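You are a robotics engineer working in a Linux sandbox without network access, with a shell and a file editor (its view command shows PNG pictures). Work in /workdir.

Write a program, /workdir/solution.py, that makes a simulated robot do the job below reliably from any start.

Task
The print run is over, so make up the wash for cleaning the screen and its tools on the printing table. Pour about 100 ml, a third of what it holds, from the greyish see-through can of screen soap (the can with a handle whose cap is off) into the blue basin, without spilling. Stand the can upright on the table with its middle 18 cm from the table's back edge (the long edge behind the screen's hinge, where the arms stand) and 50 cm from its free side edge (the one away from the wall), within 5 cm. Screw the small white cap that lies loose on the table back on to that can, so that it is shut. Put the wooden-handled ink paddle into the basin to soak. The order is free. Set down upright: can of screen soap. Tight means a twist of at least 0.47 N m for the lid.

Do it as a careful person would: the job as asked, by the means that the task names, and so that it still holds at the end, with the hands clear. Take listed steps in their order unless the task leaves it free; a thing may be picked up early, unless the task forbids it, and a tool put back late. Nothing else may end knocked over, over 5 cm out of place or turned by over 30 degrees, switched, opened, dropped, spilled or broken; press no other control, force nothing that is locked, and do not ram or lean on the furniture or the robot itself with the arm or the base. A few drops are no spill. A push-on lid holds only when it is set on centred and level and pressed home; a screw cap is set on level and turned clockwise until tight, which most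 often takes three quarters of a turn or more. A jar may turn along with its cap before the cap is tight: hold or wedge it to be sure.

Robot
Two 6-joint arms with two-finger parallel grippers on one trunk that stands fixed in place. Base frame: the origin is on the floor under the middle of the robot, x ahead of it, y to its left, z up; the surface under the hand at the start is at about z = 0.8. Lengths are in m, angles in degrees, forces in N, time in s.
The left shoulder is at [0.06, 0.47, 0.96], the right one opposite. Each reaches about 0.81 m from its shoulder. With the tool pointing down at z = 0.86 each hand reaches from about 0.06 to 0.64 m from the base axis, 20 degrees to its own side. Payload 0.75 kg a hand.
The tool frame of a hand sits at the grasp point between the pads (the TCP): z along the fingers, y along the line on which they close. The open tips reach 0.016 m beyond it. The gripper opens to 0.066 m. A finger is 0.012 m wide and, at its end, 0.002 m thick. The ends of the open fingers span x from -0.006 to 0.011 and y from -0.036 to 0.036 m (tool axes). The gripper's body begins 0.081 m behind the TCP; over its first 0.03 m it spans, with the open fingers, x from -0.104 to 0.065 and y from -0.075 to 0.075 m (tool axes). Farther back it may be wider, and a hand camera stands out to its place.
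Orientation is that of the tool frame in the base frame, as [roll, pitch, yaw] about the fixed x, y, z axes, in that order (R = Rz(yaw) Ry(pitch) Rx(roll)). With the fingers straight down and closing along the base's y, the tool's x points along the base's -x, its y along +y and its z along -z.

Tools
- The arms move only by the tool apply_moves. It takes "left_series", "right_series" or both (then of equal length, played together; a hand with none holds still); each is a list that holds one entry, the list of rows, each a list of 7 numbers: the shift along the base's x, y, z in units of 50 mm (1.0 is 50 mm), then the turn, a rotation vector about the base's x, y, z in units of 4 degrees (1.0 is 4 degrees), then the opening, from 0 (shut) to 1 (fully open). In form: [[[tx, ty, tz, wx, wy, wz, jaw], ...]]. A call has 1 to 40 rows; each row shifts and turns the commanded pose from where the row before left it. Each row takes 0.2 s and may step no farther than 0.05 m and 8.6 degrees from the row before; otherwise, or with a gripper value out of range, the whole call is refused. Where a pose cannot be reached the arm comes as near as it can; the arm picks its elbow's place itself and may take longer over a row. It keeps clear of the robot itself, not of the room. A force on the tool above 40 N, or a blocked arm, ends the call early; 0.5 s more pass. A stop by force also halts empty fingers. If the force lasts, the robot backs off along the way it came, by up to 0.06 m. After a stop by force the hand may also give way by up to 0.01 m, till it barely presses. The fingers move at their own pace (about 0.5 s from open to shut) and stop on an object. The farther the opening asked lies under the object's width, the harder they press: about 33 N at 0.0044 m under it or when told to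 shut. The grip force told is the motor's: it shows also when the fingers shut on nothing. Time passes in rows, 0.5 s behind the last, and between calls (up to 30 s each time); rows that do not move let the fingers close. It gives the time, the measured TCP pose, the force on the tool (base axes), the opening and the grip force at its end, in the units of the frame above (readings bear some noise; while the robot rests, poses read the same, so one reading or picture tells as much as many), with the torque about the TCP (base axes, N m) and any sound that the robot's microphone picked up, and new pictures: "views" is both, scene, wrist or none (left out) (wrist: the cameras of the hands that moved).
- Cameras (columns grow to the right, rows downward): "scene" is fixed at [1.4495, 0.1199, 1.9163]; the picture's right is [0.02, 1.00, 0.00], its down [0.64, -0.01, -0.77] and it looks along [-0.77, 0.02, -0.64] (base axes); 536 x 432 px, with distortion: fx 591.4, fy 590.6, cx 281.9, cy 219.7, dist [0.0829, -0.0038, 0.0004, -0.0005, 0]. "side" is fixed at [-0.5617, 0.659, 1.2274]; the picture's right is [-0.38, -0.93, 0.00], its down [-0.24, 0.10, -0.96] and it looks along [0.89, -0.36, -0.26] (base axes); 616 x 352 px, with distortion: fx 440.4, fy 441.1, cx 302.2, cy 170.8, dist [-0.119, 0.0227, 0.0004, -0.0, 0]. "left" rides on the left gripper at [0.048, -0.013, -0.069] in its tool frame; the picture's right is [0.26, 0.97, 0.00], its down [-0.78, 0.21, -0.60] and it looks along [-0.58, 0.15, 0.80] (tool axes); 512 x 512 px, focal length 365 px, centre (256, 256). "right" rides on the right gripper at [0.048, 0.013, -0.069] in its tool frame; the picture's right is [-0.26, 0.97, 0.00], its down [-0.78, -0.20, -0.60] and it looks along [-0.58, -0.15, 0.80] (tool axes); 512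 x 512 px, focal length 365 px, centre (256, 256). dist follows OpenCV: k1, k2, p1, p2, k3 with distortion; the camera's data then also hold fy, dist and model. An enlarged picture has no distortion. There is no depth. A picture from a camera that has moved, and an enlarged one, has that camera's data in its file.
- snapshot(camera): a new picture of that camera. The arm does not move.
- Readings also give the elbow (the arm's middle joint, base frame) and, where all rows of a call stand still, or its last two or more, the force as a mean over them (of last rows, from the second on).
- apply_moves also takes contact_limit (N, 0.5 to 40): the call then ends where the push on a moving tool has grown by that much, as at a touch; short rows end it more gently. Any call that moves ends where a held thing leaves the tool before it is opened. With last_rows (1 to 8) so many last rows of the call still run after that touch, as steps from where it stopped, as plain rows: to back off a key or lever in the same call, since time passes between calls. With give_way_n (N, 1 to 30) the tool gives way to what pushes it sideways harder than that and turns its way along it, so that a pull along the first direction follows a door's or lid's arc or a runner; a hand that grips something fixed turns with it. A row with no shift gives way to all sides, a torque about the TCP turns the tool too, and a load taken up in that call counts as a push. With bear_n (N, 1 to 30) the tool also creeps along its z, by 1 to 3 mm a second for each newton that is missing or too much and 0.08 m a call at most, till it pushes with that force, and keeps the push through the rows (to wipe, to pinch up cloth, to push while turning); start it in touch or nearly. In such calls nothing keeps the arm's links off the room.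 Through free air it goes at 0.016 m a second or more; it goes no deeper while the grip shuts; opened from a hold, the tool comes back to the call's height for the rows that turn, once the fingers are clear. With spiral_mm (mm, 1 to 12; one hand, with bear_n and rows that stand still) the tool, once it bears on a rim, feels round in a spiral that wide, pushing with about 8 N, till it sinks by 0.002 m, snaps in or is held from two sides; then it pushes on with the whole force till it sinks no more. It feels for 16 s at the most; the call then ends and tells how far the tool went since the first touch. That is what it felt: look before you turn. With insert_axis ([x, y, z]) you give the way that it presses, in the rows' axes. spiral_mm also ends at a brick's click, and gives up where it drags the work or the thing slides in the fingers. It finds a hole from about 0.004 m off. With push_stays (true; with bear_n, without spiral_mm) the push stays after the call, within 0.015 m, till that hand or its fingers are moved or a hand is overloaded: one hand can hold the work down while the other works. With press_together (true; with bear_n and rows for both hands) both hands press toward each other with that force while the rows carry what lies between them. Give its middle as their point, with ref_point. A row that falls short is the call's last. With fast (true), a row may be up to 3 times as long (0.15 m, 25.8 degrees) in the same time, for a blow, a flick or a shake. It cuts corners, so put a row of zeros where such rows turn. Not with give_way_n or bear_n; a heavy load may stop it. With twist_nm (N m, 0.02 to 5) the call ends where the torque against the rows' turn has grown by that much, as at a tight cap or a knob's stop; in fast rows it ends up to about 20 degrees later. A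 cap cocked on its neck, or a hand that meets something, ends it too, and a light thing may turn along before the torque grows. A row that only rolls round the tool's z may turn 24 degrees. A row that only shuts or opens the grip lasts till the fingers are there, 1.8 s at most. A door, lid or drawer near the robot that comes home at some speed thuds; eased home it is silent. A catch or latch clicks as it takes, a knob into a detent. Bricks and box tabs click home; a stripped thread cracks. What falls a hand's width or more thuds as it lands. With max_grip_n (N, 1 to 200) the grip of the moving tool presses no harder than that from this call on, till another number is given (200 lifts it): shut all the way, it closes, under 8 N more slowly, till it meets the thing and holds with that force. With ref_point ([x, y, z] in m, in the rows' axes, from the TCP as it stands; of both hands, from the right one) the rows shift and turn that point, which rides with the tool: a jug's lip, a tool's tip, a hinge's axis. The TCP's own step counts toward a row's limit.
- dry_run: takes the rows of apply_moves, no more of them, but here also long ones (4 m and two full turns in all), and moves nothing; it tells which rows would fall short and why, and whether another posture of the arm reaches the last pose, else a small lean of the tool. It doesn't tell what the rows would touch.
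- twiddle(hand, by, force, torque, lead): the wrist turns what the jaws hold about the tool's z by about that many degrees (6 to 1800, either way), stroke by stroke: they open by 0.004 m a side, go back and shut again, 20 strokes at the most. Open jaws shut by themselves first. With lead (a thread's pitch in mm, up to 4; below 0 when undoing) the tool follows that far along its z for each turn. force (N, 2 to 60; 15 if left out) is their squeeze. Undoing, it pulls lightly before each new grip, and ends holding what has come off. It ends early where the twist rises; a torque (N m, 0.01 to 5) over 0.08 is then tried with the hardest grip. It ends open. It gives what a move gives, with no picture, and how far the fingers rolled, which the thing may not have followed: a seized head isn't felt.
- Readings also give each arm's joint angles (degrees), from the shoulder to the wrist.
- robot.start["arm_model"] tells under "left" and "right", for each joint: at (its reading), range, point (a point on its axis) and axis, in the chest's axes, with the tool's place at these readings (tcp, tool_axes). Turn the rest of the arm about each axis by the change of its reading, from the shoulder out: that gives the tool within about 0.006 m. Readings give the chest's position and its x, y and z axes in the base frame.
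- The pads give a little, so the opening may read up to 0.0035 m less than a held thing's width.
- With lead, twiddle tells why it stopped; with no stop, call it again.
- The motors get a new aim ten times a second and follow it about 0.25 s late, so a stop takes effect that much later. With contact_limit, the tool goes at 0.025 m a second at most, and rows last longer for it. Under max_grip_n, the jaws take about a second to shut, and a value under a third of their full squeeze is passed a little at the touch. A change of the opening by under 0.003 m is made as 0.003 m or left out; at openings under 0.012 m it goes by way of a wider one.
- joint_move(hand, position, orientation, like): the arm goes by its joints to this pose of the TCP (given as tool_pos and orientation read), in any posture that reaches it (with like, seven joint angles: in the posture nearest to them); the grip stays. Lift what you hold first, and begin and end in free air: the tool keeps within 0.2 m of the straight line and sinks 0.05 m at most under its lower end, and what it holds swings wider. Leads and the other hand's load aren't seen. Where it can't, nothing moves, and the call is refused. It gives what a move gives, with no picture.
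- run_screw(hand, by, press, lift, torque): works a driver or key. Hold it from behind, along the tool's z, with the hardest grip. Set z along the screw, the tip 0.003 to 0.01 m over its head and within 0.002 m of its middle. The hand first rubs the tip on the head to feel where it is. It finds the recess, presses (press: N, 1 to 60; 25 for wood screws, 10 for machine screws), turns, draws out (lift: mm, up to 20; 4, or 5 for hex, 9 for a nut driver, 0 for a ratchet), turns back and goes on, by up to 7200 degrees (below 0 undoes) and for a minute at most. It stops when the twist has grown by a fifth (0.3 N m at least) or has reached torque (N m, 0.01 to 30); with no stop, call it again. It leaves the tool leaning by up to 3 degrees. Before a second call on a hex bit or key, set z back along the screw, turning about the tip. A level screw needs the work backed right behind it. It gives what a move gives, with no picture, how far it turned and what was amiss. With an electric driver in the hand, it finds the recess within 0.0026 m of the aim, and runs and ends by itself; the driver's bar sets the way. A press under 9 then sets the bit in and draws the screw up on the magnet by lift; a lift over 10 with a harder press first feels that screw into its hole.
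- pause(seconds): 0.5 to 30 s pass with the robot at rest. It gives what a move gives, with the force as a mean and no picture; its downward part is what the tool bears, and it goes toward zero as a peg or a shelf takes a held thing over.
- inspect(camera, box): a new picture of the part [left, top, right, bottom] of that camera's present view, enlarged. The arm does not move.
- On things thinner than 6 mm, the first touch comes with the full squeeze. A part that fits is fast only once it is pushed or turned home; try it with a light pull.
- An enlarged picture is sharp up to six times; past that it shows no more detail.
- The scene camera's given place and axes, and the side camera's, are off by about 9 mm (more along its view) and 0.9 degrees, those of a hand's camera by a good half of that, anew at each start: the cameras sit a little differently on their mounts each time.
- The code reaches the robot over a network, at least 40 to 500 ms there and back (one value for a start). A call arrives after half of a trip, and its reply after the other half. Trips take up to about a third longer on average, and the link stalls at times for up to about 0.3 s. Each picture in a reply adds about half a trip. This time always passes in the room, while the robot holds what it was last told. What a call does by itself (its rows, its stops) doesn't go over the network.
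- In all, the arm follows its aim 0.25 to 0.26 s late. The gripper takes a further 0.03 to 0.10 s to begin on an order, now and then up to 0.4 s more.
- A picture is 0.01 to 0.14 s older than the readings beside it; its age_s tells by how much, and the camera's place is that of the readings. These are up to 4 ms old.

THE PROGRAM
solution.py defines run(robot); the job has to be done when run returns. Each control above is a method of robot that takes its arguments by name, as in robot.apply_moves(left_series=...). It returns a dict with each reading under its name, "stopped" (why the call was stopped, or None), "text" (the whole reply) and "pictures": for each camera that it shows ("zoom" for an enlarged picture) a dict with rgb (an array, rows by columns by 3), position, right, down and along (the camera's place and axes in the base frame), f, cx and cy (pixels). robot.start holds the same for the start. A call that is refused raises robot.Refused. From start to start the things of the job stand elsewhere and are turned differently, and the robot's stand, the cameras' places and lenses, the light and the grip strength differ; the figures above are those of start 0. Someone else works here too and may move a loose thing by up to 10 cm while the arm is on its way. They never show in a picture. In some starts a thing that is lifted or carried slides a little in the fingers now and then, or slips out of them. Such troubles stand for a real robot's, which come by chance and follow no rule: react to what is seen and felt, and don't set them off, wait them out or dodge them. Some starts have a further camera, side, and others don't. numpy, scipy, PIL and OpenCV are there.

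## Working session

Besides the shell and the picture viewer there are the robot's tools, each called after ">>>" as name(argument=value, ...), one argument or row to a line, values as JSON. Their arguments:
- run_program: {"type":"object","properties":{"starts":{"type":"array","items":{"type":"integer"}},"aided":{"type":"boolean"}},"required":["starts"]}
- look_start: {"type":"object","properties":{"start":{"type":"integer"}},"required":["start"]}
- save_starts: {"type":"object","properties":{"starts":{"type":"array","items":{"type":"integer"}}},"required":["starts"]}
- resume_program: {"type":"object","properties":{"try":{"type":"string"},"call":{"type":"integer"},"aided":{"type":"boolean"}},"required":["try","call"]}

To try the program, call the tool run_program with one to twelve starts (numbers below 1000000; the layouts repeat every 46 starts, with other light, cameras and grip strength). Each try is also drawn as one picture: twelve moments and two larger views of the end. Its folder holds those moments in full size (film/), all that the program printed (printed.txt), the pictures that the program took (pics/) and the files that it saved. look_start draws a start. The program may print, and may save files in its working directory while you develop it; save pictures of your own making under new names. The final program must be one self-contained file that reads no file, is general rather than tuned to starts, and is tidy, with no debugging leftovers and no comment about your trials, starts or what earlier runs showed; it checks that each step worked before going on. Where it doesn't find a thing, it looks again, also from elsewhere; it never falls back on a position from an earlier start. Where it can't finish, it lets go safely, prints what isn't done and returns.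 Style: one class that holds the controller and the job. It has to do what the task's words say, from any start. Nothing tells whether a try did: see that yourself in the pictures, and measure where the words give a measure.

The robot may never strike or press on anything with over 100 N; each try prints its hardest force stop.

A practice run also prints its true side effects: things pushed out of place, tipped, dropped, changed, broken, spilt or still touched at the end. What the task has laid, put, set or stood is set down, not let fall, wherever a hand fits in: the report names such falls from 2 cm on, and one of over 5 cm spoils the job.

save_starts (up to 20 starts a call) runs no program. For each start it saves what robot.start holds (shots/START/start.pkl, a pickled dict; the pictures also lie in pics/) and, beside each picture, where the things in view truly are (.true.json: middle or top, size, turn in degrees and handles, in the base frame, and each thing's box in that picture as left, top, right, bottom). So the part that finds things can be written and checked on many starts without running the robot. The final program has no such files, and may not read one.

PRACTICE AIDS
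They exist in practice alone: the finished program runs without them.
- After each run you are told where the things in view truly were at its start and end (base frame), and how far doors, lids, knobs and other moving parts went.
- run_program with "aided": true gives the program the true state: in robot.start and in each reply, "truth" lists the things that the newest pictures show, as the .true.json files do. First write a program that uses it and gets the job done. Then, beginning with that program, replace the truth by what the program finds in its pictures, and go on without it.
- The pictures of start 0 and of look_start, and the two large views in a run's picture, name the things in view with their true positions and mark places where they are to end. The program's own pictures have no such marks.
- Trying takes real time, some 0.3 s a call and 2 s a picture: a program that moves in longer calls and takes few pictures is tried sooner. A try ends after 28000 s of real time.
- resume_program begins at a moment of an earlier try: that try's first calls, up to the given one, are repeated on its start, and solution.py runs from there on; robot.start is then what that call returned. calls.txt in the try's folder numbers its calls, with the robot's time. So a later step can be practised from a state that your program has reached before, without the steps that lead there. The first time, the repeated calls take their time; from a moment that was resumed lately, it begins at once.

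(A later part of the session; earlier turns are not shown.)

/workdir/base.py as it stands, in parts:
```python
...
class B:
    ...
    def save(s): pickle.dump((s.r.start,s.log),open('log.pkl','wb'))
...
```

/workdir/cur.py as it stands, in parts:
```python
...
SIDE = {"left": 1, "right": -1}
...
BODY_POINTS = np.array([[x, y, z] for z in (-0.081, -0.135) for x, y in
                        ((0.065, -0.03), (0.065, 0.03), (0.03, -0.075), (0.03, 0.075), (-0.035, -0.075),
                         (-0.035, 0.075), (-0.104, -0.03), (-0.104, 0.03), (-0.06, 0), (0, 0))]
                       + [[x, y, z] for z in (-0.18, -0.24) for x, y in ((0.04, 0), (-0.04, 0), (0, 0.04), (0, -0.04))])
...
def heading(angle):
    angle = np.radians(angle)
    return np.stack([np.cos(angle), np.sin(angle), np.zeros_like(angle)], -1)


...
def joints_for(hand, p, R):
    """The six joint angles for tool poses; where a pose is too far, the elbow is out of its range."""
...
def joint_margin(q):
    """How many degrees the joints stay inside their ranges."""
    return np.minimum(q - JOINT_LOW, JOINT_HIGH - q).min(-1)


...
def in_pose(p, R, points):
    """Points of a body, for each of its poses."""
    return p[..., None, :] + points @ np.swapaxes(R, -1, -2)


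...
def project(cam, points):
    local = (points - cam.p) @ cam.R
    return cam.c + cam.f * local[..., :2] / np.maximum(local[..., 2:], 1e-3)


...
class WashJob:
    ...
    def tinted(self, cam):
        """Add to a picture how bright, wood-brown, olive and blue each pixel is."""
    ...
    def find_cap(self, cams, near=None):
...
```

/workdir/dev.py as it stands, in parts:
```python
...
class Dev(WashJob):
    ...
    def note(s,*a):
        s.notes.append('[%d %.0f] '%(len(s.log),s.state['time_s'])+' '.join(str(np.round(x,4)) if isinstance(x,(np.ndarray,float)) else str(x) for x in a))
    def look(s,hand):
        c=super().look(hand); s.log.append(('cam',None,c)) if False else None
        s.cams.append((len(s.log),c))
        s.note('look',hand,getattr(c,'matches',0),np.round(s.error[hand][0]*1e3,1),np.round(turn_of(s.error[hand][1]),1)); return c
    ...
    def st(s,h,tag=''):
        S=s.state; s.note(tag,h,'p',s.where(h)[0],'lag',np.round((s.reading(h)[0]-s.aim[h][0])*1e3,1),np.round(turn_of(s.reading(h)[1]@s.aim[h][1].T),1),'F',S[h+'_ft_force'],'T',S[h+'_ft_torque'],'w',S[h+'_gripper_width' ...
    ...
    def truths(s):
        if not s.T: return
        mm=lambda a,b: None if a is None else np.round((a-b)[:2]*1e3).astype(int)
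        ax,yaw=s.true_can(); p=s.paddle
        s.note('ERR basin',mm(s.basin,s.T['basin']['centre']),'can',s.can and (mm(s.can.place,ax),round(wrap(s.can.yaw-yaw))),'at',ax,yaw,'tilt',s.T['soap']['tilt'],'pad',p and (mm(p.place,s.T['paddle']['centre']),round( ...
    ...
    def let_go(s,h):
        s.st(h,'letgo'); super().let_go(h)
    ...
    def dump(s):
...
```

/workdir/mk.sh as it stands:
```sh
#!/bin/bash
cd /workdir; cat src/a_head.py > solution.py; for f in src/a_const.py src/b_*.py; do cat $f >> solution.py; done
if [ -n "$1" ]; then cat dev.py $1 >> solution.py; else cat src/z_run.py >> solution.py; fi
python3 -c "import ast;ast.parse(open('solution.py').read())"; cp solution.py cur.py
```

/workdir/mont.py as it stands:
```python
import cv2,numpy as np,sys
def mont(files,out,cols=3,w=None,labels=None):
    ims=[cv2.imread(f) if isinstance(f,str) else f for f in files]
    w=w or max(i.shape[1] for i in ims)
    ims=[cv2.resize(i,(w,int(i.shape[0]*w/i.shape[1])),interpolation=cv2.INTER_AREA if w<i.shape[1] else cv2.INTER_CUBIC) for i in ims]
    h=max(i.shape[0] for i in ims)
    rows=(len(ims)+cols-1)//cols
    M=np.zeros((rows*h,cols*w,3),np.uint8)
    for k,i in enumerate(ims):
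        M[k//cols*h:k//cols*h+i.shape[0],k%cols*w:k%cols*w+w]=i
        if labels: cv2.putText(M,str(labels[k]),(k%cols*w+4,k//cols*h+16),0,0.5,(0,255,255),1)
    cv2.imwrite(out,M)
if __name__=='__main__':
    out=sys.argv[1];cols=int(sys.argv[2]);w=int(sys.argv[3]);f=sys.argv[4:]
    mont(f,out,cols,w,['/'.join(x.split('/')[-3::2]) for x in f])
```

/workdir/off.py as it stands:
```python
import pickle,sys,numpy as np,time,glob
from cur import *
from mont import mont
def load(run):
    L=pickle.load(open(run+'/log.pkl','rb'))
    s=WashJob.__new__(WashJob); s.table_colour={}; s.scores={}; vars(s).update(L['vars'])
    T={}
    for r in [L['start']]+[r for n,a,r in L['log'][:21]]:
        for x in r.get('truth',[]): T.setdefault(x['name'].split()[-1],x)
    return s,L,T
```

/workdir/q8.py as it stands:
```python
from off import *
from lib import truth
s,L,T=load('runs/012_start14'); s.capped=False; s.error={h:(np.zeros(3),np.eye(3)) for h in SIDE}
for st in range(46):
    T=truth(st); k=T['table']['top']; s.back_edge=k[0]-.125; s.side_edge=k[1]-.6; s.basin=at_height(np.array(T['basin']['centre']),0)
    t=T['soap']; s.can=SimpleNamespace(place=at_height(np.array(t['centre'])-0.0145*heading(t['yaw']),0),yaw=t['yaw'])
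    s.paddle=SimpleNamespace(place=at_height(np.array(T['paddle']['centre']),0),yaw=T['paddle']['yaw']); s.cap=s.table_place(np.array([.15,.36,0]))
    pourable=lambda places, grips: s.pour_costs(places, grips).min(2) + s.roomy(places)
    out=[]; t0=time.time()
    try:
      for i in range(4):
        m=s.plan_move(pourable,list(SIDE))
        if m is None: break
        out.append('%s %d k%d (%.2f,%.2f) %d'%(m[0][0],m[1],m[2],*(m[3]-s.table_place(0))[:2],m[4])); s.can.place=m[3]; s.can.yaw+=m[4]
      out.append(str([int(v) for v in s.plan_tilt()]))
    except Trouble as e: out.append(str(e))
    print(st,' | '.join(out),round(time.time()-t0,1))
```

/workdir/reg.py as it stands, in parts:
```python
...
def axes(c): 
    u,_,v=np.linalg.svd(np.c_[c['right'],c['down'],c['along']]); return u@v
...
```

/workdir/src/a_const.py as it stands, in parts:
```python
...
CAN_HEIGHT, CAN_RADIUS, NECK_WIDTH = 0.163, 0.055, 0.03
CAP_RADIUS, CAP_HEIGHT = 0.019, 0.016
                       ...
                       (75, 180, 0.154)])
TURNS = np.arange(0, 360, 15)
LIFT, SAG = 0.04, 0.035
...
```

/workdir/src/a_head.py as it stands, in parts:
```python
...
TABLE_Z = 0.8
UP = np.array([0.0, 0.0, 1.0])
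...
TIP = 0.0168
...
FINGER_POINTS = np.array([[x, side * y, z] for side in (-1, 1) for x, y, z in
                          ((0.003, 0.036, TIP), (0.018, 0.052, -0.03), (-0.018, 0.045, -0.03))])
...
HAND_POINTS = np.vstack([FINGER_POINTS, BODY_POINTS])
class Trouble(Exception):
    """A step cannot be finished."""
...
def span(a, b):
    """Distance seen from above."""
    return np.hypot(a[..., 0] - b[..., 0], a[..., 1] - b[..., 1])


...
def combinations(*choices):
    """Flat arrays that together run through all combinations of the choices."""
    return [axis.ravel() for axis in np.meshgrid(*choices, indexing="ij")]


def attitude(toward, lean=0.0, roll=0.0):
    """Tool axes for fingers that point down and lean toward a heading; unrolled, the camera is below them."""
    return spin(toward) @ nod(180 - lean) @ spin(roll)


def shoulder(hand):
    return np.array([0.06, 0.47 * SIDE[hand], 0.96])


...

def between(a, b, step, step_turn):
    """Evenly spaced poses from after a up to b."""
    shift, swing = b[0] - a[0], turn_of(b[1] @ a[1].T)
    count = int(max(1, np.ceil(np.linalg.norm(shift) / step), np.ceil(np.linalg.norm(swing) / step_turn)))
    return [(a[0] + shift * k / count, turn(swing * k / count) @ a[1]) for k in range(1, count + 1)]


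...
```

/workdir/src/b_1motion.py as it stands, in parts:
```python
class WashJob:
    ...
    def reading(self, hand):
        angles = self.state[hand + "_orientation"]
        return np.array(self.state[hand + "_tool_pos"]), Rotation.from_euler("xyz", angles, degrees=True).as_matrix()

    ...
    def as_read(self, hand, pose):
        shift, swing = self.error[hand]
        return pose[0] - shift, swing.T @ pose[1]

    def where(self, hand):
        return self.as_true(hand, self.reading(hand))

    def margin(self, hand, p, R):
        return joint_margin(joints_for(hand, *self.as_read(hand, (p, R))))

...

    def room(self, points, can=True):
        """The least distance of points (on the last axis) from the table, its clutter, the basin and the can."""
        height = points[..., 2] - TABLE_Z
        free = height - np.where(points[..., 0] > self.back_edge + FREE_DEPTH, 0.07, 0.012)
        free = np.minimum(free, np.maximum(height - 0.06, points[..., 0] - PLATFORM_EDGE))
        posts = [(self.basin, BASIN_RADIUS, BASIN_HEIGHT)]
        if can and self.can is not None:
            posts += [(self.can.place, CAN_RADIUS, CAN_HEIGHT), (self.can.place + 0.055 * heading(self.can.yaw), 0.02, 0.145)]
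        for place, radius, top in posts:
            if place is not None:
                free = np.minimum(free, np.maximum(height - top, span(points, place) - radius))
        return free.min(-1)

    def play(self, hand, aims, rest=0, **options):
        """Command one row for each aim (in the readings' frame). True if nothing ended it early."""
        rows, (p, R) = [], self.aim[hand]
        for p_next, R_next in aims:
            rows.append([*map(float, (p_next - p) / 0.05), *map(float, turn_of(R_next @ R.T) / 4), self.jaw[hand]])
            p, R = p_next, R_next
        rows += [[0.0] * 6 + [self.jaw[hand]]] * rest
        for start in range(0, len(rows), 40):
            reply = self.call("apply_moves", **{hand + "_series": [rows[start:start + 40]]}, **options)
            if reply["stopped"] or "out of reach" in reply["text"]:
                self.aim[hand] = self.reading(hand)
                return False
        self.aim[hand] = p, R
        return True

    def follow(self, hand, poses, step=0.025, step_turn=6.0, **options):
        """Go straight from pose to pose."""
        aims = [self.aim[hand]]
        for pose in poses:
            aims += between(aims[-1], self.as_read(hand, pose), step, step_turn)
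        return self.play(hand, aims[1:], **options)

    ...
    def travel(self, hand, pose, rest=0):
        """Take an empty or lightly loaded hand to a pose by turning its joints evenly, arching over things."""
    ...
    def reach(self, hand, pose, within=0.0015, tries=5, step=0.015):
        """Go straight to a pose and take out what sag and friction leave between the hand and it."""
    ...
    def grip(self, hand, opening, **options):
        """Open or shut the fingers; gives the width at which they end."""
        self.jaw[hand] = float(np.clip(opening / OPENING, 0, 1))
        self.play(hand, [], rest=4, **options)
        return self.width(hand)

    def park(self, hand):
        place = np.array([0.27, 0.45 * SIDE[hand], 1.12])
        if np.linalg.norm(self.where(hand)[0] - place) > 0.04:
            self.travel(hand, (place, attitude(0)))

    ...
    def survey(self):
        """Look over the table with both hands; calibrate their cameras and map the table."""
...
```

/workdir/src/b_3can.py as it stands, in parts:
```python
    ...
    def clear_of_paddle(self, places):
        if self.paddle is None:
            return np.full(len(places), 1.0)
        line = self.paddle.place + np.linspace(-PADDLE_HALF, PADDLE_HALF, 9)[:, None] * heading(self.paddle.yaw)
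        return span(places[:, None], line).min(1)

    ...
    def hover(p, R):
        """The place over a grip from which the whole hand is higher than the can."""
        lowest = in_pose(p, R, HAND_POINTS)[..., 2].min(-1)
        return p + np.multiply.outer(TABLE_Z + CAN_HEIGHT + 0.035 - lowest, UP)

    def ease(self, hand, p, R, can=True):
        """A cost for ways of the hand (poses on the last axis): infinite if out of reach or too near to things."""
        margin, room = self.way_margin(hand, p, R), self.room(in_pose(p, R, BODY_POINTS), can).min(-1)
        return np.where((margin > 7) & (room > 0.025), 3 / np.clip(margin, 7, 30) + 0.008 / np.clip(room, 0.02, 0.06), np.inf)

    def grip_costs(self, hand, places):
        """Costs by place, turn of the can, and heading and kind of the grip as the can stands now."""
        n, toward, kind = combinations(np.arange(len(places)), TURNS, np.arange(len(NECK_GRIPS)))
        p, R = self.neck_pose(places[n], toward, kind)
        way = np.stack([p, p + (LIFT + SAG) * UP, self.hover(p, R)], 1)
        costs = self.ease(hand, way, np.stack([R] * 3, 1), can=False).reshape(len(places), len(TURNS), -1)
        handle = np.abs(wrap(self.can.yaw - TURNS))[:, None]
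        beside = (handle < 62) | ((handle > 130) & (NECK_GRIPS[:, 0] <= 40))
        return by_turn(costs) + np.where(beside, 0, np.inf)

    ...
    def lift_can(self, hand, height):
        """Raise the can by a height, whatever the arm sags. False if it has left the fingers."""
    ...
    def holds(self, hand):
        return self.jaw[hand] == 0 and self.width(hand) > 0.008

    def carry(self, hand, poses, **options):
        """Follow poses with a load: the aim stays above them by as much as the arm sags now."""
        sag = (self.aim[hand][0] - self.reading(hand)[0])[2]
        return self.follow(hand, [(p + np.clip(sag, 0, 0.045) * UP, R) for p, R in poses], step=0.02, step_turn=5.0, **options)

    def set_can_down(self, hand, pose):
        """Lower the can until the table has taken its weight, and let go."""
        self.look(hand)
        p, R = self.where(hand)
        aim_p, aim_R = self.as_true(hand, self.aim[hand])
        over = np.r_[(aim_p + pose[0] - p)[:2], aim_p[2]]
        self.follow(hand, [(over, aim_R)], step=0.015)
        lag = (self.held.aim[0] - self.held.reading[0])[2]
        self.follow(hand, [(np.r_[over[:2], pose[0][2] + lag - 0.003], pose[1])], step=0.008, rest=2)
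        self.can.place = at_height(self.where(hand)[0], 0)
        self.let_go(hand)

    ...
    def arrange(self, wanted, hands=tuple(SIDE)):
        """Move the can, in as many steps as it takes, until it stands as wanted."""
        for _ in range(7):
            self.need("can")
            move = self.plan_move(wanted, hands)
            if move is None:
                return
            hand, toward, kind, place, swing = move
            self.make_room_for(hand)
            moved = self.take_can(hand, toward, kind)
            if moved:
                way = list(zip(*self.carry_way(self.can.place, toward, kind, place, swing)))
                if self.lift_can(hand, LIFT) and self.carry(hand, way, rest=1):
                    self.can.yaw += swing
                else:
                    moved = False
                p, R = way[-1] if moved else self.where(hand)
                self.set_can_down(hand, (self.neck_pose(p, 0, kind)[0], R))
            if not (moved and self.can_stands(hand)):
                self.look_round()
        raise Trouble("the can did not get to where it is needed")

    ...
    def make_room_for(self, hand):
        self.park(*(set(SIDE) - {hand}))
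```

View /workdir/start0/pics/000_scene.png

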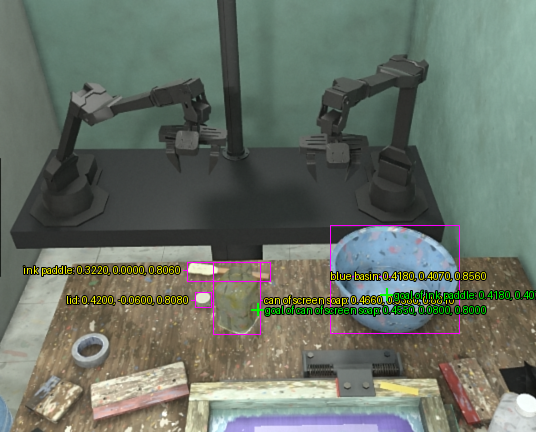

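```bash
cd /workdir && ls runs | tail -20; ls runs/013_start96; cat shots/0/pics/*scene*.true.json | head -c 3000; cat lib.py | head -40
```

```text
005_start0
006_start0
006_start19
006_start43
006_start7
007_start45
008_start0
009_start0
010_start30
011_start14
012_start13
012_start14
012_start30
012_start34
013_start100
013_start105
013_start135
013_start14
013_start95
013_start96
calls.txt
film
film.png
log.pkl
notes.txt
pics
printed.txt
solution.py
{"time_s": 0.0, "things": [{"name": "can of screen soap", "centre": [0.466, 0.038, 0.881], "size": [0.115, 0.086, 0.163], "yaw": 152.0, "tilt": 0, "foot_top_z": [0.8, 0.963], "box": [213, 262, 260, 334]}, {"name": "blue basin", "centre": [0.418, 0.407, 0.856], "size": [0.304, 0.296, 0.113], "yaw": -77.0, "tilt": 0, "foot_top_z": [0.8, 0.913], "box": [330, 225, 459, 333]}, {"name": "back strip of the printing table", "top": [0.395, 0.18, 0.8], "size": [1.1, 0.25], "yaw": 90.0}, {"name": "ink paddle", "centre": [0.322, 0.0, 0.806], "size": [0.22, 0.036, 0.012], "yaw": -101.0, "tilt": 0, "foot_top_z": [0.8, 0.812], "box": [187, 262, 270, 281]}, {"name": "lid", "centre": [0.42, -0.06, 0.808], "size": [0.038, 0.038, 0.016], "yaw": 90.0, "tilt": 0, "foot_top_z": [0.8, 0.816], "box": [195, 292, 211, 307]}]}import numpy as np, cv2, pickle, json
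from scipy.spatial.transform import Rotation as Rot
def rpy(o): return Rot.from_euler('xyz',o,degrees=True).as_matrix()
def proj(c,P):
    P=np.atleast_2d(P)-np.array(c['position'])
    z=P@np.array(c['along']); x=P@np.array(c['right'])/z; y=P@np.array(c['down'])/z
    if 'dist' in c:
        k1,k2,p1,p2,k3=c['dist']; r=x*x+y*y; g=1+k1*r+k2*r*r+k3*r**3
        x,y=x*g+2*p1*x*y+p2*(r+2*x*x), y*g+p1*(r+2*y*y)+2*p2*x*y
    return np.c_[c['cx']+c['f']*x, c['cy']+c.get('fy',c['f'])*y]
import glob
def truth(s):
    t={}
    for fn in glob.glob(f'shots/{s}/pics/*.true.json'):
        t.update({x['name'].split()[-1]:x for x in json.load(open(fn))['things']})
    return t
def start(s): return pickle.load(open(f'shots/{s}/start.pkl','rb'))
def ortho(c,x0,x1,y0,y1,res,z=0.8):
    X,Y=np.meshgrid(np.arange(x0,x1-1e-9,res),np.arange(y0,y1-1e-9,res),indexing='ij')
    P=np.c_[X.ravel(),Y.ravel(),np.full(X.size,z)]
    uv=proj(c,P).astype(np.float32).reshape(*X.shape,2)
    h,w=c['rgb'].shape[:2]
    ok=(uv[...,0]>0)&(uv[...,0]<w-1)&(uv[...,1]>0)&(uv[...,1]<h-1)&(((P-c['position'])@c['along']).reshape(X.shape)>0.02)
    return cv2.remap(c['rgb'],uv[...,0],uv[...,1],cv2.INTER_LINEAR),ok
```

```bash
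cd /workdir && python3 - <<'E'
import re
p='src/b_1motion.py'; t=open(p).read()
a=t.index("    def margin(self, hand, p, R):"); b=t.index("    def room(self")
t=t[:a]+t[b:]
t=t.replace('''    def play(self, hand, aims''','''    def ease(self, hand, p, R, can=True, elbow=58):
        """A cost for ways of the hand (poses on the last axis): infinite if out of reach or too near to things.

        A stretched elbow counts as out of reach, because the arm then sags and misreads forces.
        """
        q = joints_for(hand, *self.as_read(hand, (p, R)))
        margin, bend = joint_margin(q).min(-1), q[..., 2].min(-1)
        room = self.room(in_pose(p, R, BODY_POINTS), can).min(-1)
        smooth = np.abs(np.diff(q, axis=-2)).max((-1, -2), initial=0) < 60
        cost = 3 / np.clip(margin, 7, 30) + 0.008 / np.clip(room, 0.02, 0.06) + np.maximum(75 - bend, 0) / 100
        return np.where(smooth & (margin > 7) & (bend > elbow) & (room > 0.025), cost, np.inf)

    def play(self, hand, aims''')
open(p,'w').write(t)
p='src/b_3can.py'; t=open(p).read()
a=t.index("    def ease(self"); b=t.index("    def grip_costs")
t=t[:a]+t[b:]
open(p,'w').write(t)
E
grep -n "margin(" src/b_*.py; ./mk.sh e9.py; python3 q8.py
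```

```text
src/b_1motion.py:62:        margin, bend = joint_margin(q).min(-1), q[..., 2].min(-1)
src/b_1motion.py:97:        if joint_margin(end) < -3:
src/b_1motion.py:263:        cost[(joint_margin(q) < 4) | (self.room(in_pose(p, R, HAND_POINTS)) < 0.03)] = np.inf
0 l 330 k3 (0.16,0.50) 30 | [-67, -1] 0.4
1 l 330 k3 (0.16,0.52) 15 | [-67, -1] 0.4
2 l 300 k3 (0.16,0.52) -15 | [-67, -1] 0.4
3 l 300 k3 (0.16,0.54) -30 | l 30 k5 (0.16,0.52) -30 | l 15 k5 (0.16,0.52) -15 | l 15 k5 (0.16,0.46) -45 | [-67, -1] 0.8
4 r 90 k5 (0.14,0.52) 0 | l 285 k3 (0.16,0.54) -15 | l 0 k5 (0.18,0.56) -15 | l 30 k5 (0.24,0.54) -45 | [-67, -1] 1.6
5 r 75 k5 (0.24,0.44) -15 | [-67, -1] 0.4
6 l 15 k1 (0.08,0.50) -90 | [-67, -1] 0.6
7 [-67, -1] 0.2
8 l 345 k3 (0.20,0.48) 0 | [-67, -1] 0.4
9 there is no way to move the can to where it is needed 0.2
10 l 0 k5 (0.20,0.52) -15 | [-67, -1] 0.6
11 [-67, -1] 0.2
12 r 15 k5 (0.18,0.46) -30 | [-67, -1] 0.4
13 l 0 k5 (0.24,0.48) 0 | [-67, -1] 0.5
14 [-60, -1] 0.2
15 there is no way to move the can to where it is needed 0.2
16 [-67, -1] 0.2
17 r 75 k3 (0.20,0.44) 0 | [-67, -1] 0.3
18 l 0 k1 (0.22,0.51) -75 | [-67, -1] 0.5
19 l 285 k3 (0.18,0.52) -15 | l 15 k4 (0.18,0.56) -15 | l 15 k1 (0.12,0.46) -90 | [-67, -1] 1.3
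20 r 75 k5 (0.16,0.46) 15 | l 285 k3 (0.18,0.58) -15 | l 30 k1 (0.18,0.52) -105 | [-67, -1] 1.1
21 r 30 k3 (0.12,0.26) -90 | r 120 k4 (0.16,0.48) -30 | l 0 k5 (0.18,0.50) -15 | l 0 k5 (0.18,0.50) -15 | [-67, -1] 1.4
22 l 285 k3 (0.20,0.54) 0 | [-67, -1] 0.6
23 l 345 k3 (0.16,0.54) 30 | l 255 k3 (0.22,0.46) 30 | [-67, -1] 0.6
24 r 75 k5 (0.20,0.28) 0 | r 90 k3 (0.20,0.28) -15 | r 90 k5 (0.20,0.28) -15 | r 90 k3 (0.20,0.28) -15 | [-67, -1] 1.1
25 l 0 k5 (0.16,0.46) -15 | r 30 k5 (0.10,0.26) -60 | [-67, -1] 0.6
26 [-67, -1] 0.2
27 r 90 k5 (0.20,0.28) -30 | r 30 k1 (0.20,0.28) -15 | r 105 k5 (0.18,0.46) -15 | r 90 k5 (0.16,0.50) 0 | [-67, -1] 1.5
28 l 0 k4 (0.14,0.56) 0 | l 30 k5 (0.16,0.46) -60 | [-67, -1] 0.9
29 l 345 k3 (0.12,0.50) 0 | [-67, -1] 0.5
30 l 0 k5 (0.24,0.44) -15 | [-67, -1] 0.4
31 l 345 k3 (0.12,0.50) 15 | [-67, -1] 0.5
32 [-67, -1] 0.2
33 r 105 k5 (0.14,0.46) -15 | r 105 k5 (0.14,0.46) -15 | r 105 k5 (0.16,0.50) -15 | l 15 k5 (0.24,0.48) -45 | [-75, -1] 1.4
34 [-67, -1] 0.2
35 r 330 k5 (0.24,0.48) 45 | [-67, -1] 0.4
36 r 75 k5 (0.22,0.22) -15 | r 90 k4 (0.22,0.22) -15 | r 90 k5 (0.16,0.46) 0 | l 0 k4 (0.16,0.46) -15 | [-67, -1] 0.9
37 l 15 k4 (0.14,0.52) -15 | l 0 k4 (0.14,0.46) -15 | r 105 k5 (0.16,0.50) -15 | l 15 k5 (0.20,0.46) -45 | [-67, -1] 1.9
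38 r 75 k5 (0.16,0.22) 0 | r 105 k1 (0.18,0.26) -105 | [-67, -1] 0.5
39 r 60 k3 (0.24,0.38) 0 | [-67, -1] 0.4
40 l 300 k3 (0.16,0.56) -45 | l 240 k1 (0.12,0.46) 105 | [-67, -1] 0.8
41 l 15 k5 (0.20,0.48) -45 | [-67, -1] 0.4
42 l 300 k3 (0.16,0.48) -15 | [-67, -1] 0.5
43 there is no way to move the can to where it is needed 0.2
44 l 300 k3 (0.24,0.48) 0 | [-67, -1] 0.5
45 r 30 k5 (0.22,0.42) -15 | [-67, -1] 0.3
```

```bash
cd /workdir && cat > q12.py <<'E'
import pickle,glob,numpy as np
from cur import *
rows=[]
for run in sorted(glob.glob('runs/01[123]*')):
    L=pickle.load(open(run+'/log.pkl','rb'))
    for k,(n,a,r) in enumerate(L['log']):
        if n!='apply_moves': continue
        for h in SIDE:
            if h+'_series' in a:
                q=r[h+'_joint angles']; F=np.array(r[h+'_ft_force']); w=r[h+'_gripper_width']
                rows.append((q[3],np.linalg.norm(F),w<0.04,bool(r['stopped']),q[5]))
                if r['stopped']: print(run,k,h,np.round(q),F,w,r['stopped'],np.round(np.sum(a[h+'_series'][0],0),2),len(a[h+'_series'][0]))
R=np.array(rows,float)
for ld in(0,1):
  for lo in range(20,110,6):
    m=(R[:,0]>=lo)&(R[:,0]<lo+6)&(R[:,2]==ld)
    if m.any(): print(ld,lo,m.sum(),np.round(np.percentile(R[m,1],[50,90,100])))
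E
python3 q12.py
```

```text
runs/011_start14 71 left [-37.   7.   0. 121.  74. 104. 123.] [-0.4 -0.7 -0.9] 0.0 stopped in row 38 (left hand): the held thing left the tool; the commanded pose is now the measured one [-2.82  9.56 -2.31 -8.93 18.7   2.44  0.  ] 40
runs/013_start135 62 left [ 50.  43.   0.  51.  45.  29. 123.] [-14.2  14.7  -6.1] 0.0281 stopped in row 5 (left hand): the force on the tool passed its limit at 40 N (the readings are from after the stop); the commanded pose is now the measured one [ 0.13  6.92 -0.17  0.4   0.03  0.27  0.  ] 28
runs/013_start135 66 left [ 49.  42.   0.  60.  51.  27. 114.] [-12.4  12.1  -4.8] 0.0281 stopped in row 3 (left hand): the force on the tool passed its limit at 40 N (the readings are from after the stop); the commanded pose is now the measured one [  0.04   6.91   0.08   5.1  -17.19   1.07   0.  ] 34
runs/013_start96 35 right [46. 41.  0. 46.  8. 78. -3.] [-21.6 -20.5 -10.8] 0.0328 stopped in row 6 (right hand): the force on the tool passed its limit at 40 N (the readings are from after the stop); the commanded pose is now the measured one [ -2.16  -3.75  -0.44  -2.78   2.48 -26.09   0.  ] 27
runs/013_start96 102 left [ 59.  53.   0.  43.  61.  37. 111.] [-14.   21.7  -5.1] 0.0296 stopped in row 2 (left hand): the force on the tool passed its limit at 40 N (the readings are from after the stop); the commanded pose is now the measured one [ 1.51 12.08  1.17  0.18 -0.2   5.79  0.  ] 40
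0 20 1 [27. 27. 27.]
0 26 2 [21. 29. 31.]
0 32 6 [25. 31. 32.]
0 38 27 [29. 33. 34.]
0 44 12 [13. 24. 31.]
0 50 34 [21. 25. 26.]
0 56 20 [15. 26. 28.]
0 62 50 [19. 26. 27.]
0 68 14 [ 7. 13. 15.]
0 74 17 [ 7. 19. 19.]
0 80 28 [12. 18. 19.]
0 86 42 [15. 18. 18.]
0 92 16 [ 8. 14. 18.]
0 98 66 [13. 15. 16.]
0 104 13 [12. 13. 14.]
1 32 2 [23. 33. 35.]
1 38 3 [26. 31. 32.]
1 44 5 [25. 30. 32.]
1 50 10 [27. 34. 34.]
1 56 10 [14. 26. 29.]
1 62 25 [15. 24. 25.]
1 68 21 [22. 28. 30.]
1 74 53 [12. 21. 28.]
1 80 21 [17. 24. 25.]
1 86 50 [20. 24. 25.]
1 92 25 [19. 24. 25.]
1 98 12 [18. 22. 23.]
1 104 1 [16. 16. 16.]
```

```bash
cd /workdir && sed -i 's/def ease(self, hand, p, R, can=True, elbow=58)/def ease(self, hand, p, R, can=True, elbow=38)/; s/np.maximum(75 - bend, 0) \/ 100/np.maximum(70 - bend, 0) ** 2 \/ 2000/' src/b_1motion.py && ./mk.sh e9.py; python3 q8.py
```

```text
0 l 345 k3 (0.16,0.50) 30 | [-67, -1] 0.5
1 l 345 k3 (0.18,0.52) 15 | [-67, -1] 0.4
2 l 300 k3 (0.16,0.52) -15 | [-67, -1] 0.5
3 l 300 k3 (0.16,0.54) -30 | r 45 k4 (0.10,0.26) -105 | [-67, -1] 0.6
4 r 30 k3 (0.08,0.28) -105 | [-67, -1] 0.5
5 r 15 k5 (0.24,0.44) -15 | [-67, -1] 0.4
6 l 15 k1 (0.16,0.50) -75 | [-67, -1] 0.7
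7 [-67, -1] 0.2
8 l 345 k3 (0.22,0.48) 0 | [-67, -1] 0.5
9 l 330 k3 (0.16,0.50) 15 | l 345 k5 (0.22,0.44) 0 | [-67, -1] 0.5
10 l 15 k5 (0.20,0.50) -30 | [-67, -1] 0.7
11 [-67, -1] 0.2
12 r 15 k5 (0.22,0.46) -30 | [-67, -1] 0.4
13 l 0 k5 (0.24,0.46) 0 | [-67, -1] 0.6
14 [-60, -1] 0.2
15 l 0 k3 (0.24,0.48) 0 | [-67, -1] 0.4
16 [-67, -1] 0.2
17 [-67, -1] 0.2
18 l 0 k1 (0.22,0.51) -75 | [-67, -1] 0.5
19 l 300 k1 (0.12,0.50) 90 | [-67, -1] 0.5
20 r 75 k5 (0.16,0.48) 15 | l 285 k1 (0.18,0.52) 75 | [-67, -1] 0.8
21 r 15 k3 (0.16,0.50) 15 | [-67, -1] 0.4
22 l 285 k3 (0.22,0.54) 0 | [-67, -1] 0.6
23 l 345 k3 (0.16,0.46) 15 | [-67, -1] 0.4
24 r 90 k5 (0.22,0.42) -15 | r 30 k3 (0.10,0.28) -105 | [-67, -1] 0.6
25 r 30 k5 (0.12,0.24) -75 | [-67, -1] 0.3
26 [-67, -1] 0.2
27 r 105 k5 (0.16,0.45) -30 | r 105 k4 (0.16,0.48) -15 | l 0 k4 (0.14,0.52) -15 | l 30 k5 (0.20,0.48) -60 | [-67, -1] 1.6
28 l 30 k5 (0.16,0.46) -60 | [-67, -1] 0.5
29 l 345 k3 (0.12,0.50) 0 | [-67, -1] 0.5
30 l 0 k4 (0.24,0.44) -15 | [-67, -1] 0.4
31 l 345 k3 (0.18,0.50) 30 | [-67, -1] 0.4
32 [-67, -1] 0.2
33 r 105 k5 (0.16,0.44) -30 | r 105 k4 (0.18,0.48) -15 | r 30 k5 (0.24,0.38) -60 | [-75, -1] 1.3
34 [-67, -1] 0.2
35 r 330 k5 (0.24,0.48) 45 | [-67, -1] 0.4
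36 r 75 k5 (0.22,0.30) 0 | r 75 k1 (0.20,0.28) -105 | [-67, -1] 0.5
37 l 15 k1 (0.12,0.46) -90 | [-67, -1] 0.5
38 r 75 k5 (0.20,0.28) 0 | r 75 k1 (0.18,0.24) -105 | [-67, -1] 0.7
39 [-67, -1] 0.2
40 l 345 k3 (0.12,0.48) 45 | [-67, -1] 0.4
41 l 345 k1 (0.18,0.50) -60 | [-67, -1] 0.5
42 l 300 k3 (0.22,0.50) 0 | [-67, -1] 0.6
43 r 45 k1 (0.14,0.46) -60 | [-67, -1] 0.4
44 l 285 k3 (0.24,0.48) 0 | [-67, -1] 0.5
45 r 15 k5 (0.24,0.42) -15 | [-67, -1] 0.3
```

```bash
cd /workdir && python3 - <<'E'
p='src/a_head.py'; t=open(p).read()
t=t.replace('''def between(a, b, step, step_turn):''','''def between(a, b, step, step_turn, least=1):''')
t=t.replace('''int(max(1, np.ceil(np.linalg.norm(shift) / step), np.ceil(np.linalg.norm(swing) / step_turn)))''','''int(np.ceil(max(1, least, np.linalg.norm(shift) / step, np.linalg.norm(swing) / step_turn)))''')
open(p,'w').write(t)
p='src/b_1motion.py'; t=open(p).read()
t=t.replace('''        """Go straight from pose to pose."""
        aims = [self.aim[hand]]
        for pose in poses:
            aims += between(aims[-1], self.as_read(hand, pose), step, step_turn)
''','''        """Go straight from pose to pose, slowly where the arm's big joints have far to go."""
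        aims = [self.aim[hand]]
        for pose in poses:
            goal = self.as_read(hand, pose)
            swing = np.abs(joints_for(hand, *goal) - joints_for(hand, *aims[-1]))[:3].max()
            aims += between(aims[-1], goal, step, step_turn, swing / 3)
''')
open(p,'w').write(t)
p='src/b_3can.py'; t=open(p).read()
a=t.index("    def carry(self"); b=t.index("    def set_can_down")
t=t[:a]+'''    def carry(self, hand, poses):
        """Take the can through poses, the aim above them by as much as the arm sags. False if that fails."""
        stops = 0
        while poses and stops < 3 and self.holds(hand):
            sag = (self.aim[hand][0] - self.reading(hand)[0])[2]
            if self.follow(hand, [(p + sag * UP, R) for p, R in poses[:4]], step=0.02, step_turn=5.0):
                poses = poses[4:]
            else:
                stops += 1
                self.lift_can(hand, (poses[0][0] - self.where(hand)[0])[2])
        return not poses and self.holds(hand)

'''+t[b:]
t=t.replace("self.carry(hand, way, rest=1)","self.carry(hand, way[1:])").replace("for _ in range(7):","for _ in range(10):")
open(p,'w').write(t)
p='src/a_const.py'; t=open(p).read()
t=t.replace("TURNS = np","""# The fingertips' corners and the point between the pads that holds flat things, in tool axes.
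TIP_CORNERS = np.array([[x, 0, TIP] for x in (-0.002, 0.008)])
PINCH = np.array([0.003, 0, 0.011])
TURNS = np""")
open(p,'w').write(t)
E
cat > src/b_5pick.py <<'E'

    # ---- picking up flat things ----

    @staticmethod
    def pinch_pose(place, R):
        """The hand that pinches a flat thing whose underside is at a place, its fingertips just higher than that."""
        lowest = ((TIP_CORNERS - PINCH) @ np.swapaxes(R, -1, -2))[..., 2].min(-1)
        return place + np.multiply.outer(0.002 - lowest, UP) - R @ PINCH, R

    def choose_pinch(self, hand, p, R, costs):
        """The index of the cheapest pinch; the can is moved where it stands in the way of all of them."""
        costs = costs + self.ease(hand, np.stack([p, self.hover(p, R)], 1), np.stack([R, R], 1), can=False, elbow=30)
        usable = np.flatnonzero(np.isfinite(costs))
        if not len(usable):
            return None
        points = in_pose(p[usable], R[usable], HAND_POINTS)
        low = points[..., 2] < TABLE_Z + CAN_HEIGHT + 0.03

        def costs_with(places):
            gap = np.where(low, span(points, places[:, None, None]), 1).min(-1)
            return np.where(gap > 0.095, costs[usable] + 0.02 / np.minimum(gap - 0.07, 0.06), np.inf)

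        self.arrange(lambda places, _: costs_with(places).min(1)[:, None])
        return usable[costs_with(self.can.place[None]).argmin()]

    def pinch(self, hand, pose, sight, width):
        """Come down on a flat thing and take it; sight gives the pinch anew from a picture, or None."""
        self.make_room_for(hand)
        self.travel(hand, (self.hover(*pose), pose[1]), rest=2)
        for rise in (0.06, 0.015, 0.0):
            cam = self.look(hand)
            pose = sight(cam) if rise else pose
            if pose is None:
                break
            self.reach(hand, (pose[0] + rise * UP, pose[1]), tries=1 if rise > 0.03 else 4)
        else:
            self.held = SimpleNamespace(pose=self.where(hand))
            if abs(self.grip(hand, 0) - width) < 0.005:
                self.reach(hand, (self.hover(*pose), pose[1]), tries=1)
                return self.holds(hand)
        self.let_go(hand)
        return False
E
cat > src/b_6cap.py <<'E'

    # ---- capping ----

    def take_cap(self):
        """Pick up the cap with the right hand, as upright as its reach allows."""
        toward, lean, roll = combinations(TURNS, np.arange(0, 46, 7.5), (0, 180))
        p, R = self.pinch_pose(self.cap, attitude(toward, lean, roll))
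        tips = in_pose(p, R, FINGER_POINTS[::3])
        crowded = self.clear_of_paddle(tips.reshape(-1, 3)).reshape(-1, 2).min(1) < 0.03
        k = self.choose_pinch("right", p, R, np.where(crowded, np.inf, lean / 100))
        if k is None:
            raise Trouble("the cap is out of the right hand's reach")

        def sight(cam):
            self.cap = self.find_cap([cam], self.cap)
            return None if self.cap is None else self.pinch_pose(self.cap, R[k])

        if not self.pinch("right", (p[k], R[k]), sight, 2 * CAP_RADIUS):
            return False
        p, R = self.held.pose
        self.cap_grip = SimpleNamespace(top=R.T @ (self.cap + CAP_HEIGHT * UP - p), axes=R.T, lean=lean[k], roll=roll[k])
        self.cap = None
        self.stowed.add("cap")
        return True
E
cat >> dev.py <<'E'
def _save(s,tag):
    v={k:v for k,v in vars(s).items() if k not in('robot','log','notes','cams','views','zs','state')}
    pickle.dump(v,open('ck_%s.pkl'%tag,'wb')); s.note('CHECKPOINT',tag,len(s.log))
def _restore(s,run,tag):
    vars(s).update(pickle.load(open('/workdir/runs/%s/ck_%s.pkl'%(run,tag),'rb')))
Dev.save=_save; Dev.restore=_restore
E
cat > e10.py <<'E'
def experiment(s):
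    s.survey(); s.truths(); s.save('survey')
    s.note(s.take_cap()); s.st('right'); s.note(s.cap_grip); s.save('cap')
    s.look('right'); s.park('right'); s.look('right')
    def wanted(places,grips):
        d=span(places,shoulder('right')); return np.where(d<0.5,np.abs(d-0.45),np.inf)[:,None]
    s.arrange(wanted,('left',)); s.truths(); s.park('left'); s.save('station')
E
./mk.sh e10.py
```

```text
(no output)
```

>>> run_program(
  starts=[0],
  aided=true,
)

```text
start 0: the program ran to its end; ended at 222 s after 119 calls; force stops 0; side effects: cleaner can/cap is still touched; picture: runs/014_start0/film.png
truly, at the start (base frame, m): can of screen soap middle [0.466, 0.038, 0.881], turned 152.0 degrees; blue basin middle [0.418, 0.407, 0.856], turned -77.0 degrees; back strip of the printing table top [0.395, 0.18, 0.8], turned 90.0 degrees; ink paddle middle [0.322, 0.0, 0.806], turned -101.0 degrees; lid middle [0.42, -0.06, 0.808], turned 90.0 degrees
truly, at the end (base frame, m): can of screen soap middle [0.38, -0.134, 0.881], turned -131.0 degrees; blue basin middle [0.418, 0.407, 0.856], turned -77.0 degrees; back strip of the printing table top [0.395, 0.18, 0.8], turned 90.0 degrees; ink paddle middle [0.322, 0.0, 0.806], turned -101.0 degrees; lid middle [0.265, -0.452, 1.113], turned -165.0 degrees
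```

```bash
cd /workdir && cut -c1-220 runs/014_start0/notes.txt; sed -n '20,24p' runs/014_start0/calls.txt | cut -c1-200; tail -2 runs/014_start0/calls.txt | cut -c1-200; ls runs/014_start0/pics | tail -30
```

```text
[20 31] ERR basin [-1 -4] can (array([-1, -1]), -4) at [0.4788 0.0312 0.8   ] 152.0 tilt 0 pad (array([-1, -3]), 0) cap [ 0 -3]
[20 31] CHECKPOINT survey 20
[20 31] MOVE ('left', np.int64(345), np.int64(3), array([0.488, 0.096, 0.8  ]), np.int64(0))
[22 44] look left 756 [ 1.2 -2.5  0.2] [-0.1  0.6 -0.4]
[22 44] top [0.479  0.0309 0.9585] 0.5
[24 46] look left 642 [ 1.3 -2.4  0.1] [ 0.   0.6 -0.5]
[24 46] top [0.4788 0.0302 0.9565] 0.48
[28 51] look left 457 [ 1.5 -2.3 -0.5] [-0.   0.6 -0.4]
[28 51] top [0.4801 0.0285 0.9679] 0.57
[32 58] TAKE True left p [0.4805 0.028  0.9644] lag [-3.2  2.9 -7.3] [1.7 1.6 0.5] F [-4.0, 5.0, -0.4] T [-0.01, -0.02, -0.02] w 0.0307 33.5 q [-54  32  71  34  49 124]
[37 64] look left 524 [ 1.2 -2.1 -0.1] [-0.1  0.7 -0.5]
[39 69] letgo left p [0.4868 0.0982 0.9657] lag [-2.   1.3  1.3] [1.1 1.4 0.5] F [1.5, -1.7, 5.5] T [0.27, 0.34, 0.25] w 0.0307 32.9 q [-48  23  85  32  43 128]
[42 73] look left 619 [ 1.5 -2.1  0.1] [-0.   0.6 -0.4]
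[42 73] top [0.4836 0.1029 0.959 ] 0.45
[42 73] MOVE None
[45 85] look right 862 [ 3.1 -3.8 -4.2] [-4.2 -1.7 -0.3]
[47 89] look right 366 [-0.2 -3.2 -5.2] [-3.9 -1.4  1.4]
[49 91] look right 137 [-1.3 -2.9 -5.1] [-3.9 -1.2  2. ]
[52 99] True
[52 99]  right p [ 0.4204 -0.0687  0.9888] lag [ -0.2  -2.2 -18.7] [-2.6  1.1 -0.2] F [-2.2, -1.9, -8.1] T [0.35, -0.26, -0.07] w 0.0364 33.0 q [ 44  29  63  11  76 150]
[52 99] namespace(top=array([ 0.0042, -0.0004,  0.0032]), axes=array([[ 0.2477,  0.9326,  0.2624],
       [ 0.9664, -0.2569,  0.001 ],
       [ 0.0683,  0.2533, -0.965 ]]), lean=np.float64(15.0), roll=np.int64(180))
[52 99] CHECKPOINT cap 52
[53 99] look right 484 [ 2.8 -3.7 -4.2] [-4.2 -1.6 -0.1]
[55 104] look right 249 [ -0.7 -11.8  -0.2] [-5.4  0.5 -1.6]
[55 104] MOVE ('left', np.int64(345), np.int64(3), array([0.428, 0.076, 0.8  ]), np.int64(30))
[57 112] look left 768 [ 1.2 -2.1  0.2] [-0.   0.6 -0.5]
[57 112] top [0.4827 0.1036 0.959 ] 0.48
[59 114] look left 668 [ 1.6 -2.   0.2] [ 0.   0.5 -0.4]
[59 114] top [0.4824 0.1031 0.9575] 0.49
[61 117] look left 465 [ 1.7 -2.  -0.1] [ 0.   0.5 -0.4]
[61 117] top [0.4839 0.1011 0.9674] 0.58
[66 124] TAKE True left p [0.4844 0.0998 0.9634] lag [-2.4  2.1 -8.1] [1.6 1.7 0.7] F [2.7, -1.9, 0.2] T [-0.13, 0.02, -0.01] w 0.0307 33.4 q [-48  22  88  34  40 125]
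[72 132] look left 590 [ 0.4 -1.7  0.3] [-0.3  0.5 -0. ]
[74 136] letgo left p [0.4272 0.073  0.9647] lag [-3.9 -0.4 -1. ] [0.8 1.9 0.6] F [-0.1, -2.0, 3.3] T [0.12, 0.3, 0.25] w 0.0307 32.8 q [-60  31  72  40  72  94]
[77 141] look left 616 [ 0.6 -1.9  0.3] [-0.2  0.5 -0.3]
[77 141] top None 0.35
[77 141] LOOKROUND
[80 149] look left 666 [-0.6 -0.7  1.5] [ 0.1  0.2 -0.8]
[82 153] look left 1140 [-0.7 -1.5  1.5] [ 0.3  0.  -0.8]
[84 156] look left 1049 [-0.7 -1.5  0.8] [ 0.1 -0.  -0.6]
[86 160] look left 913 [-0.1 -1.6  0.7] [-0.3 -0.1 -0.5]
[89 165] look right 347 [ 4.2 -9.   0.1] [-5.6 -1.3 -1.8]
[91 169] look right 778 [ 5.5 -4.7 -1.7] [-4.3 -3.4 -1.7]
[93 172] look right 710 [ 3.5 -3.6 -1.4] [-4.8 -2.9 -1.9]
[95 175] look right 737 [ 2.7 -6.5  0.3] [-4.9 -1.7 -1.2]
[96 179] ERR basin [-1 -4] can (array([ 0, -4]), -7) at [0.4215 0.0788 0.8   ] -177.0 tilt 0 pad (array([-1, -3]), 0) cap None
[96 179] MOVE ('left', np.int64(225), np.int64(5), array([ 0.388, -0.124,  0.8  ]), np.int64(45))
[98 184] look left 277 [-0.3 -2.1  2. ] [-0.4 -0.4 -1.1]
[98 184] top [0.4235 0.0762 0.9682] 0.62
[100 187] look left 280 [-0.  -2.8  1. ] [-0.5 -0.2 -0.9]
[100 187] top [0.4233 0.0759 0.966 ] 0.65
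[102 190] look left 235 [ 0.  -2.8  1.7] [-0.5 -0.3 -0.9]
[102 190] top [0.4249 0.0765 0.9679] 0.44
[107 197] TAKE True left p [0.425  0.0769 0.9576] lag [-2.3  1.3 -4.5] [1.1 0.1 0.5] F [6.8, -2.7, 1.5] T [-0.04, -0.07, 0.12] w 0.0307 33.1 q [-27  52  55 -70 102 -69]
[113 206] look left 264 [ 0.2 -5.5  2.9] [-0.3 -0.1 -0.9]
[115 211] letgo left p [ 0.3899 -0.1268  0.9588] lag [-1.   0.4  3. ] [1.1 0.2 0.7] F [0.4, -1.1, 5.6] T [0.25, -0.13, 0.37] w 0.0307 33.2 q [-51  42  74 -98  36 -68]
[118 216] look left 517 [-0.1 -5.3  2.3] [-0.1 -0.1 -1.1]
[118 216] top [ 0.39   -0.1269  0.9672] 0.68
[118 216] MOVE None
[118 216] ERR basin [-1 -4] can (array([ 0, -4]), -8) at [ 0.3895 -0.1231  0.8   ] -131.0 tilt 0 pad (array([-1, -3]), 0) cap None
[119 222] CHECKPOINT station 119
20 31.0 s apply_moves
21 43.5 s apply_moves
22 43.8 s snapshot
23 46.1 s apply_moves
24 46.3 s snapshot
118 216.0 s snapshot
119 221.7 s apply_moves
090_left.json
090_left.png
096_left.json
096_left.png
100_left.json
100_left.png
102_left.json
102_left.png
105_left.json
105_left.png
107_left.json
107_left.png
111_right.json
111_right.png
113_right.json
113_right.png
115_right.json
115_right.png
118_right.json
118_right.png
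121_left.json
121_left.png
124_left.json
124_left.png
126_left.json
126_left.png
139_left.json
139_left.png
144_left.json
144_left.png
```

View /workdir/runs/014_start0/film.png

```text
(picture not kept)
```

```bash
cd /workdir && cat > q13.py <<'E'
from off import *
s,L,T=load(sys.argv[1]); notes=open(sys.argv[1]+'/notes.txt').read().split('\n')
ims=[];lab=[]
for k,c in L['cams']:
    ln=[n for n in notes if n.startswith('[%d '%k) and ' top ' in n]
    if not ln: continue
    s.tinted(c)
    import re
    m=re.search(r'top \[(.*)\]',ln[0])
    if m: top=np.array(m.group(1).split(),float)
    u=project(c,top); h=0.04*c.f/np.linalg.norm(top-c.p); z=320/(2*h)
    M=np.array([[z,0,160-z*u[0]],[0,z,160-z*u[1]]]); im=cv2.warpAffine(c.rgb[...,::-1].copy(),M,(320,320),flags=cv2.INTER_CUBIC)
    for q in project(c,top+0.0152*heading(np.arange(0,360,30.))): cv2.circle(im,tuple(((q-u)*z+160).astype(int)),1,(0,0,255),-1)
    ims.append(im); lab.append('%d %s'%(k,ln[0].split()[-1]))
mont(ims[:20],'v/a.png',4,None,lab)
E
python3 q13.py runs/014_start0
```

```text
(no output)
```

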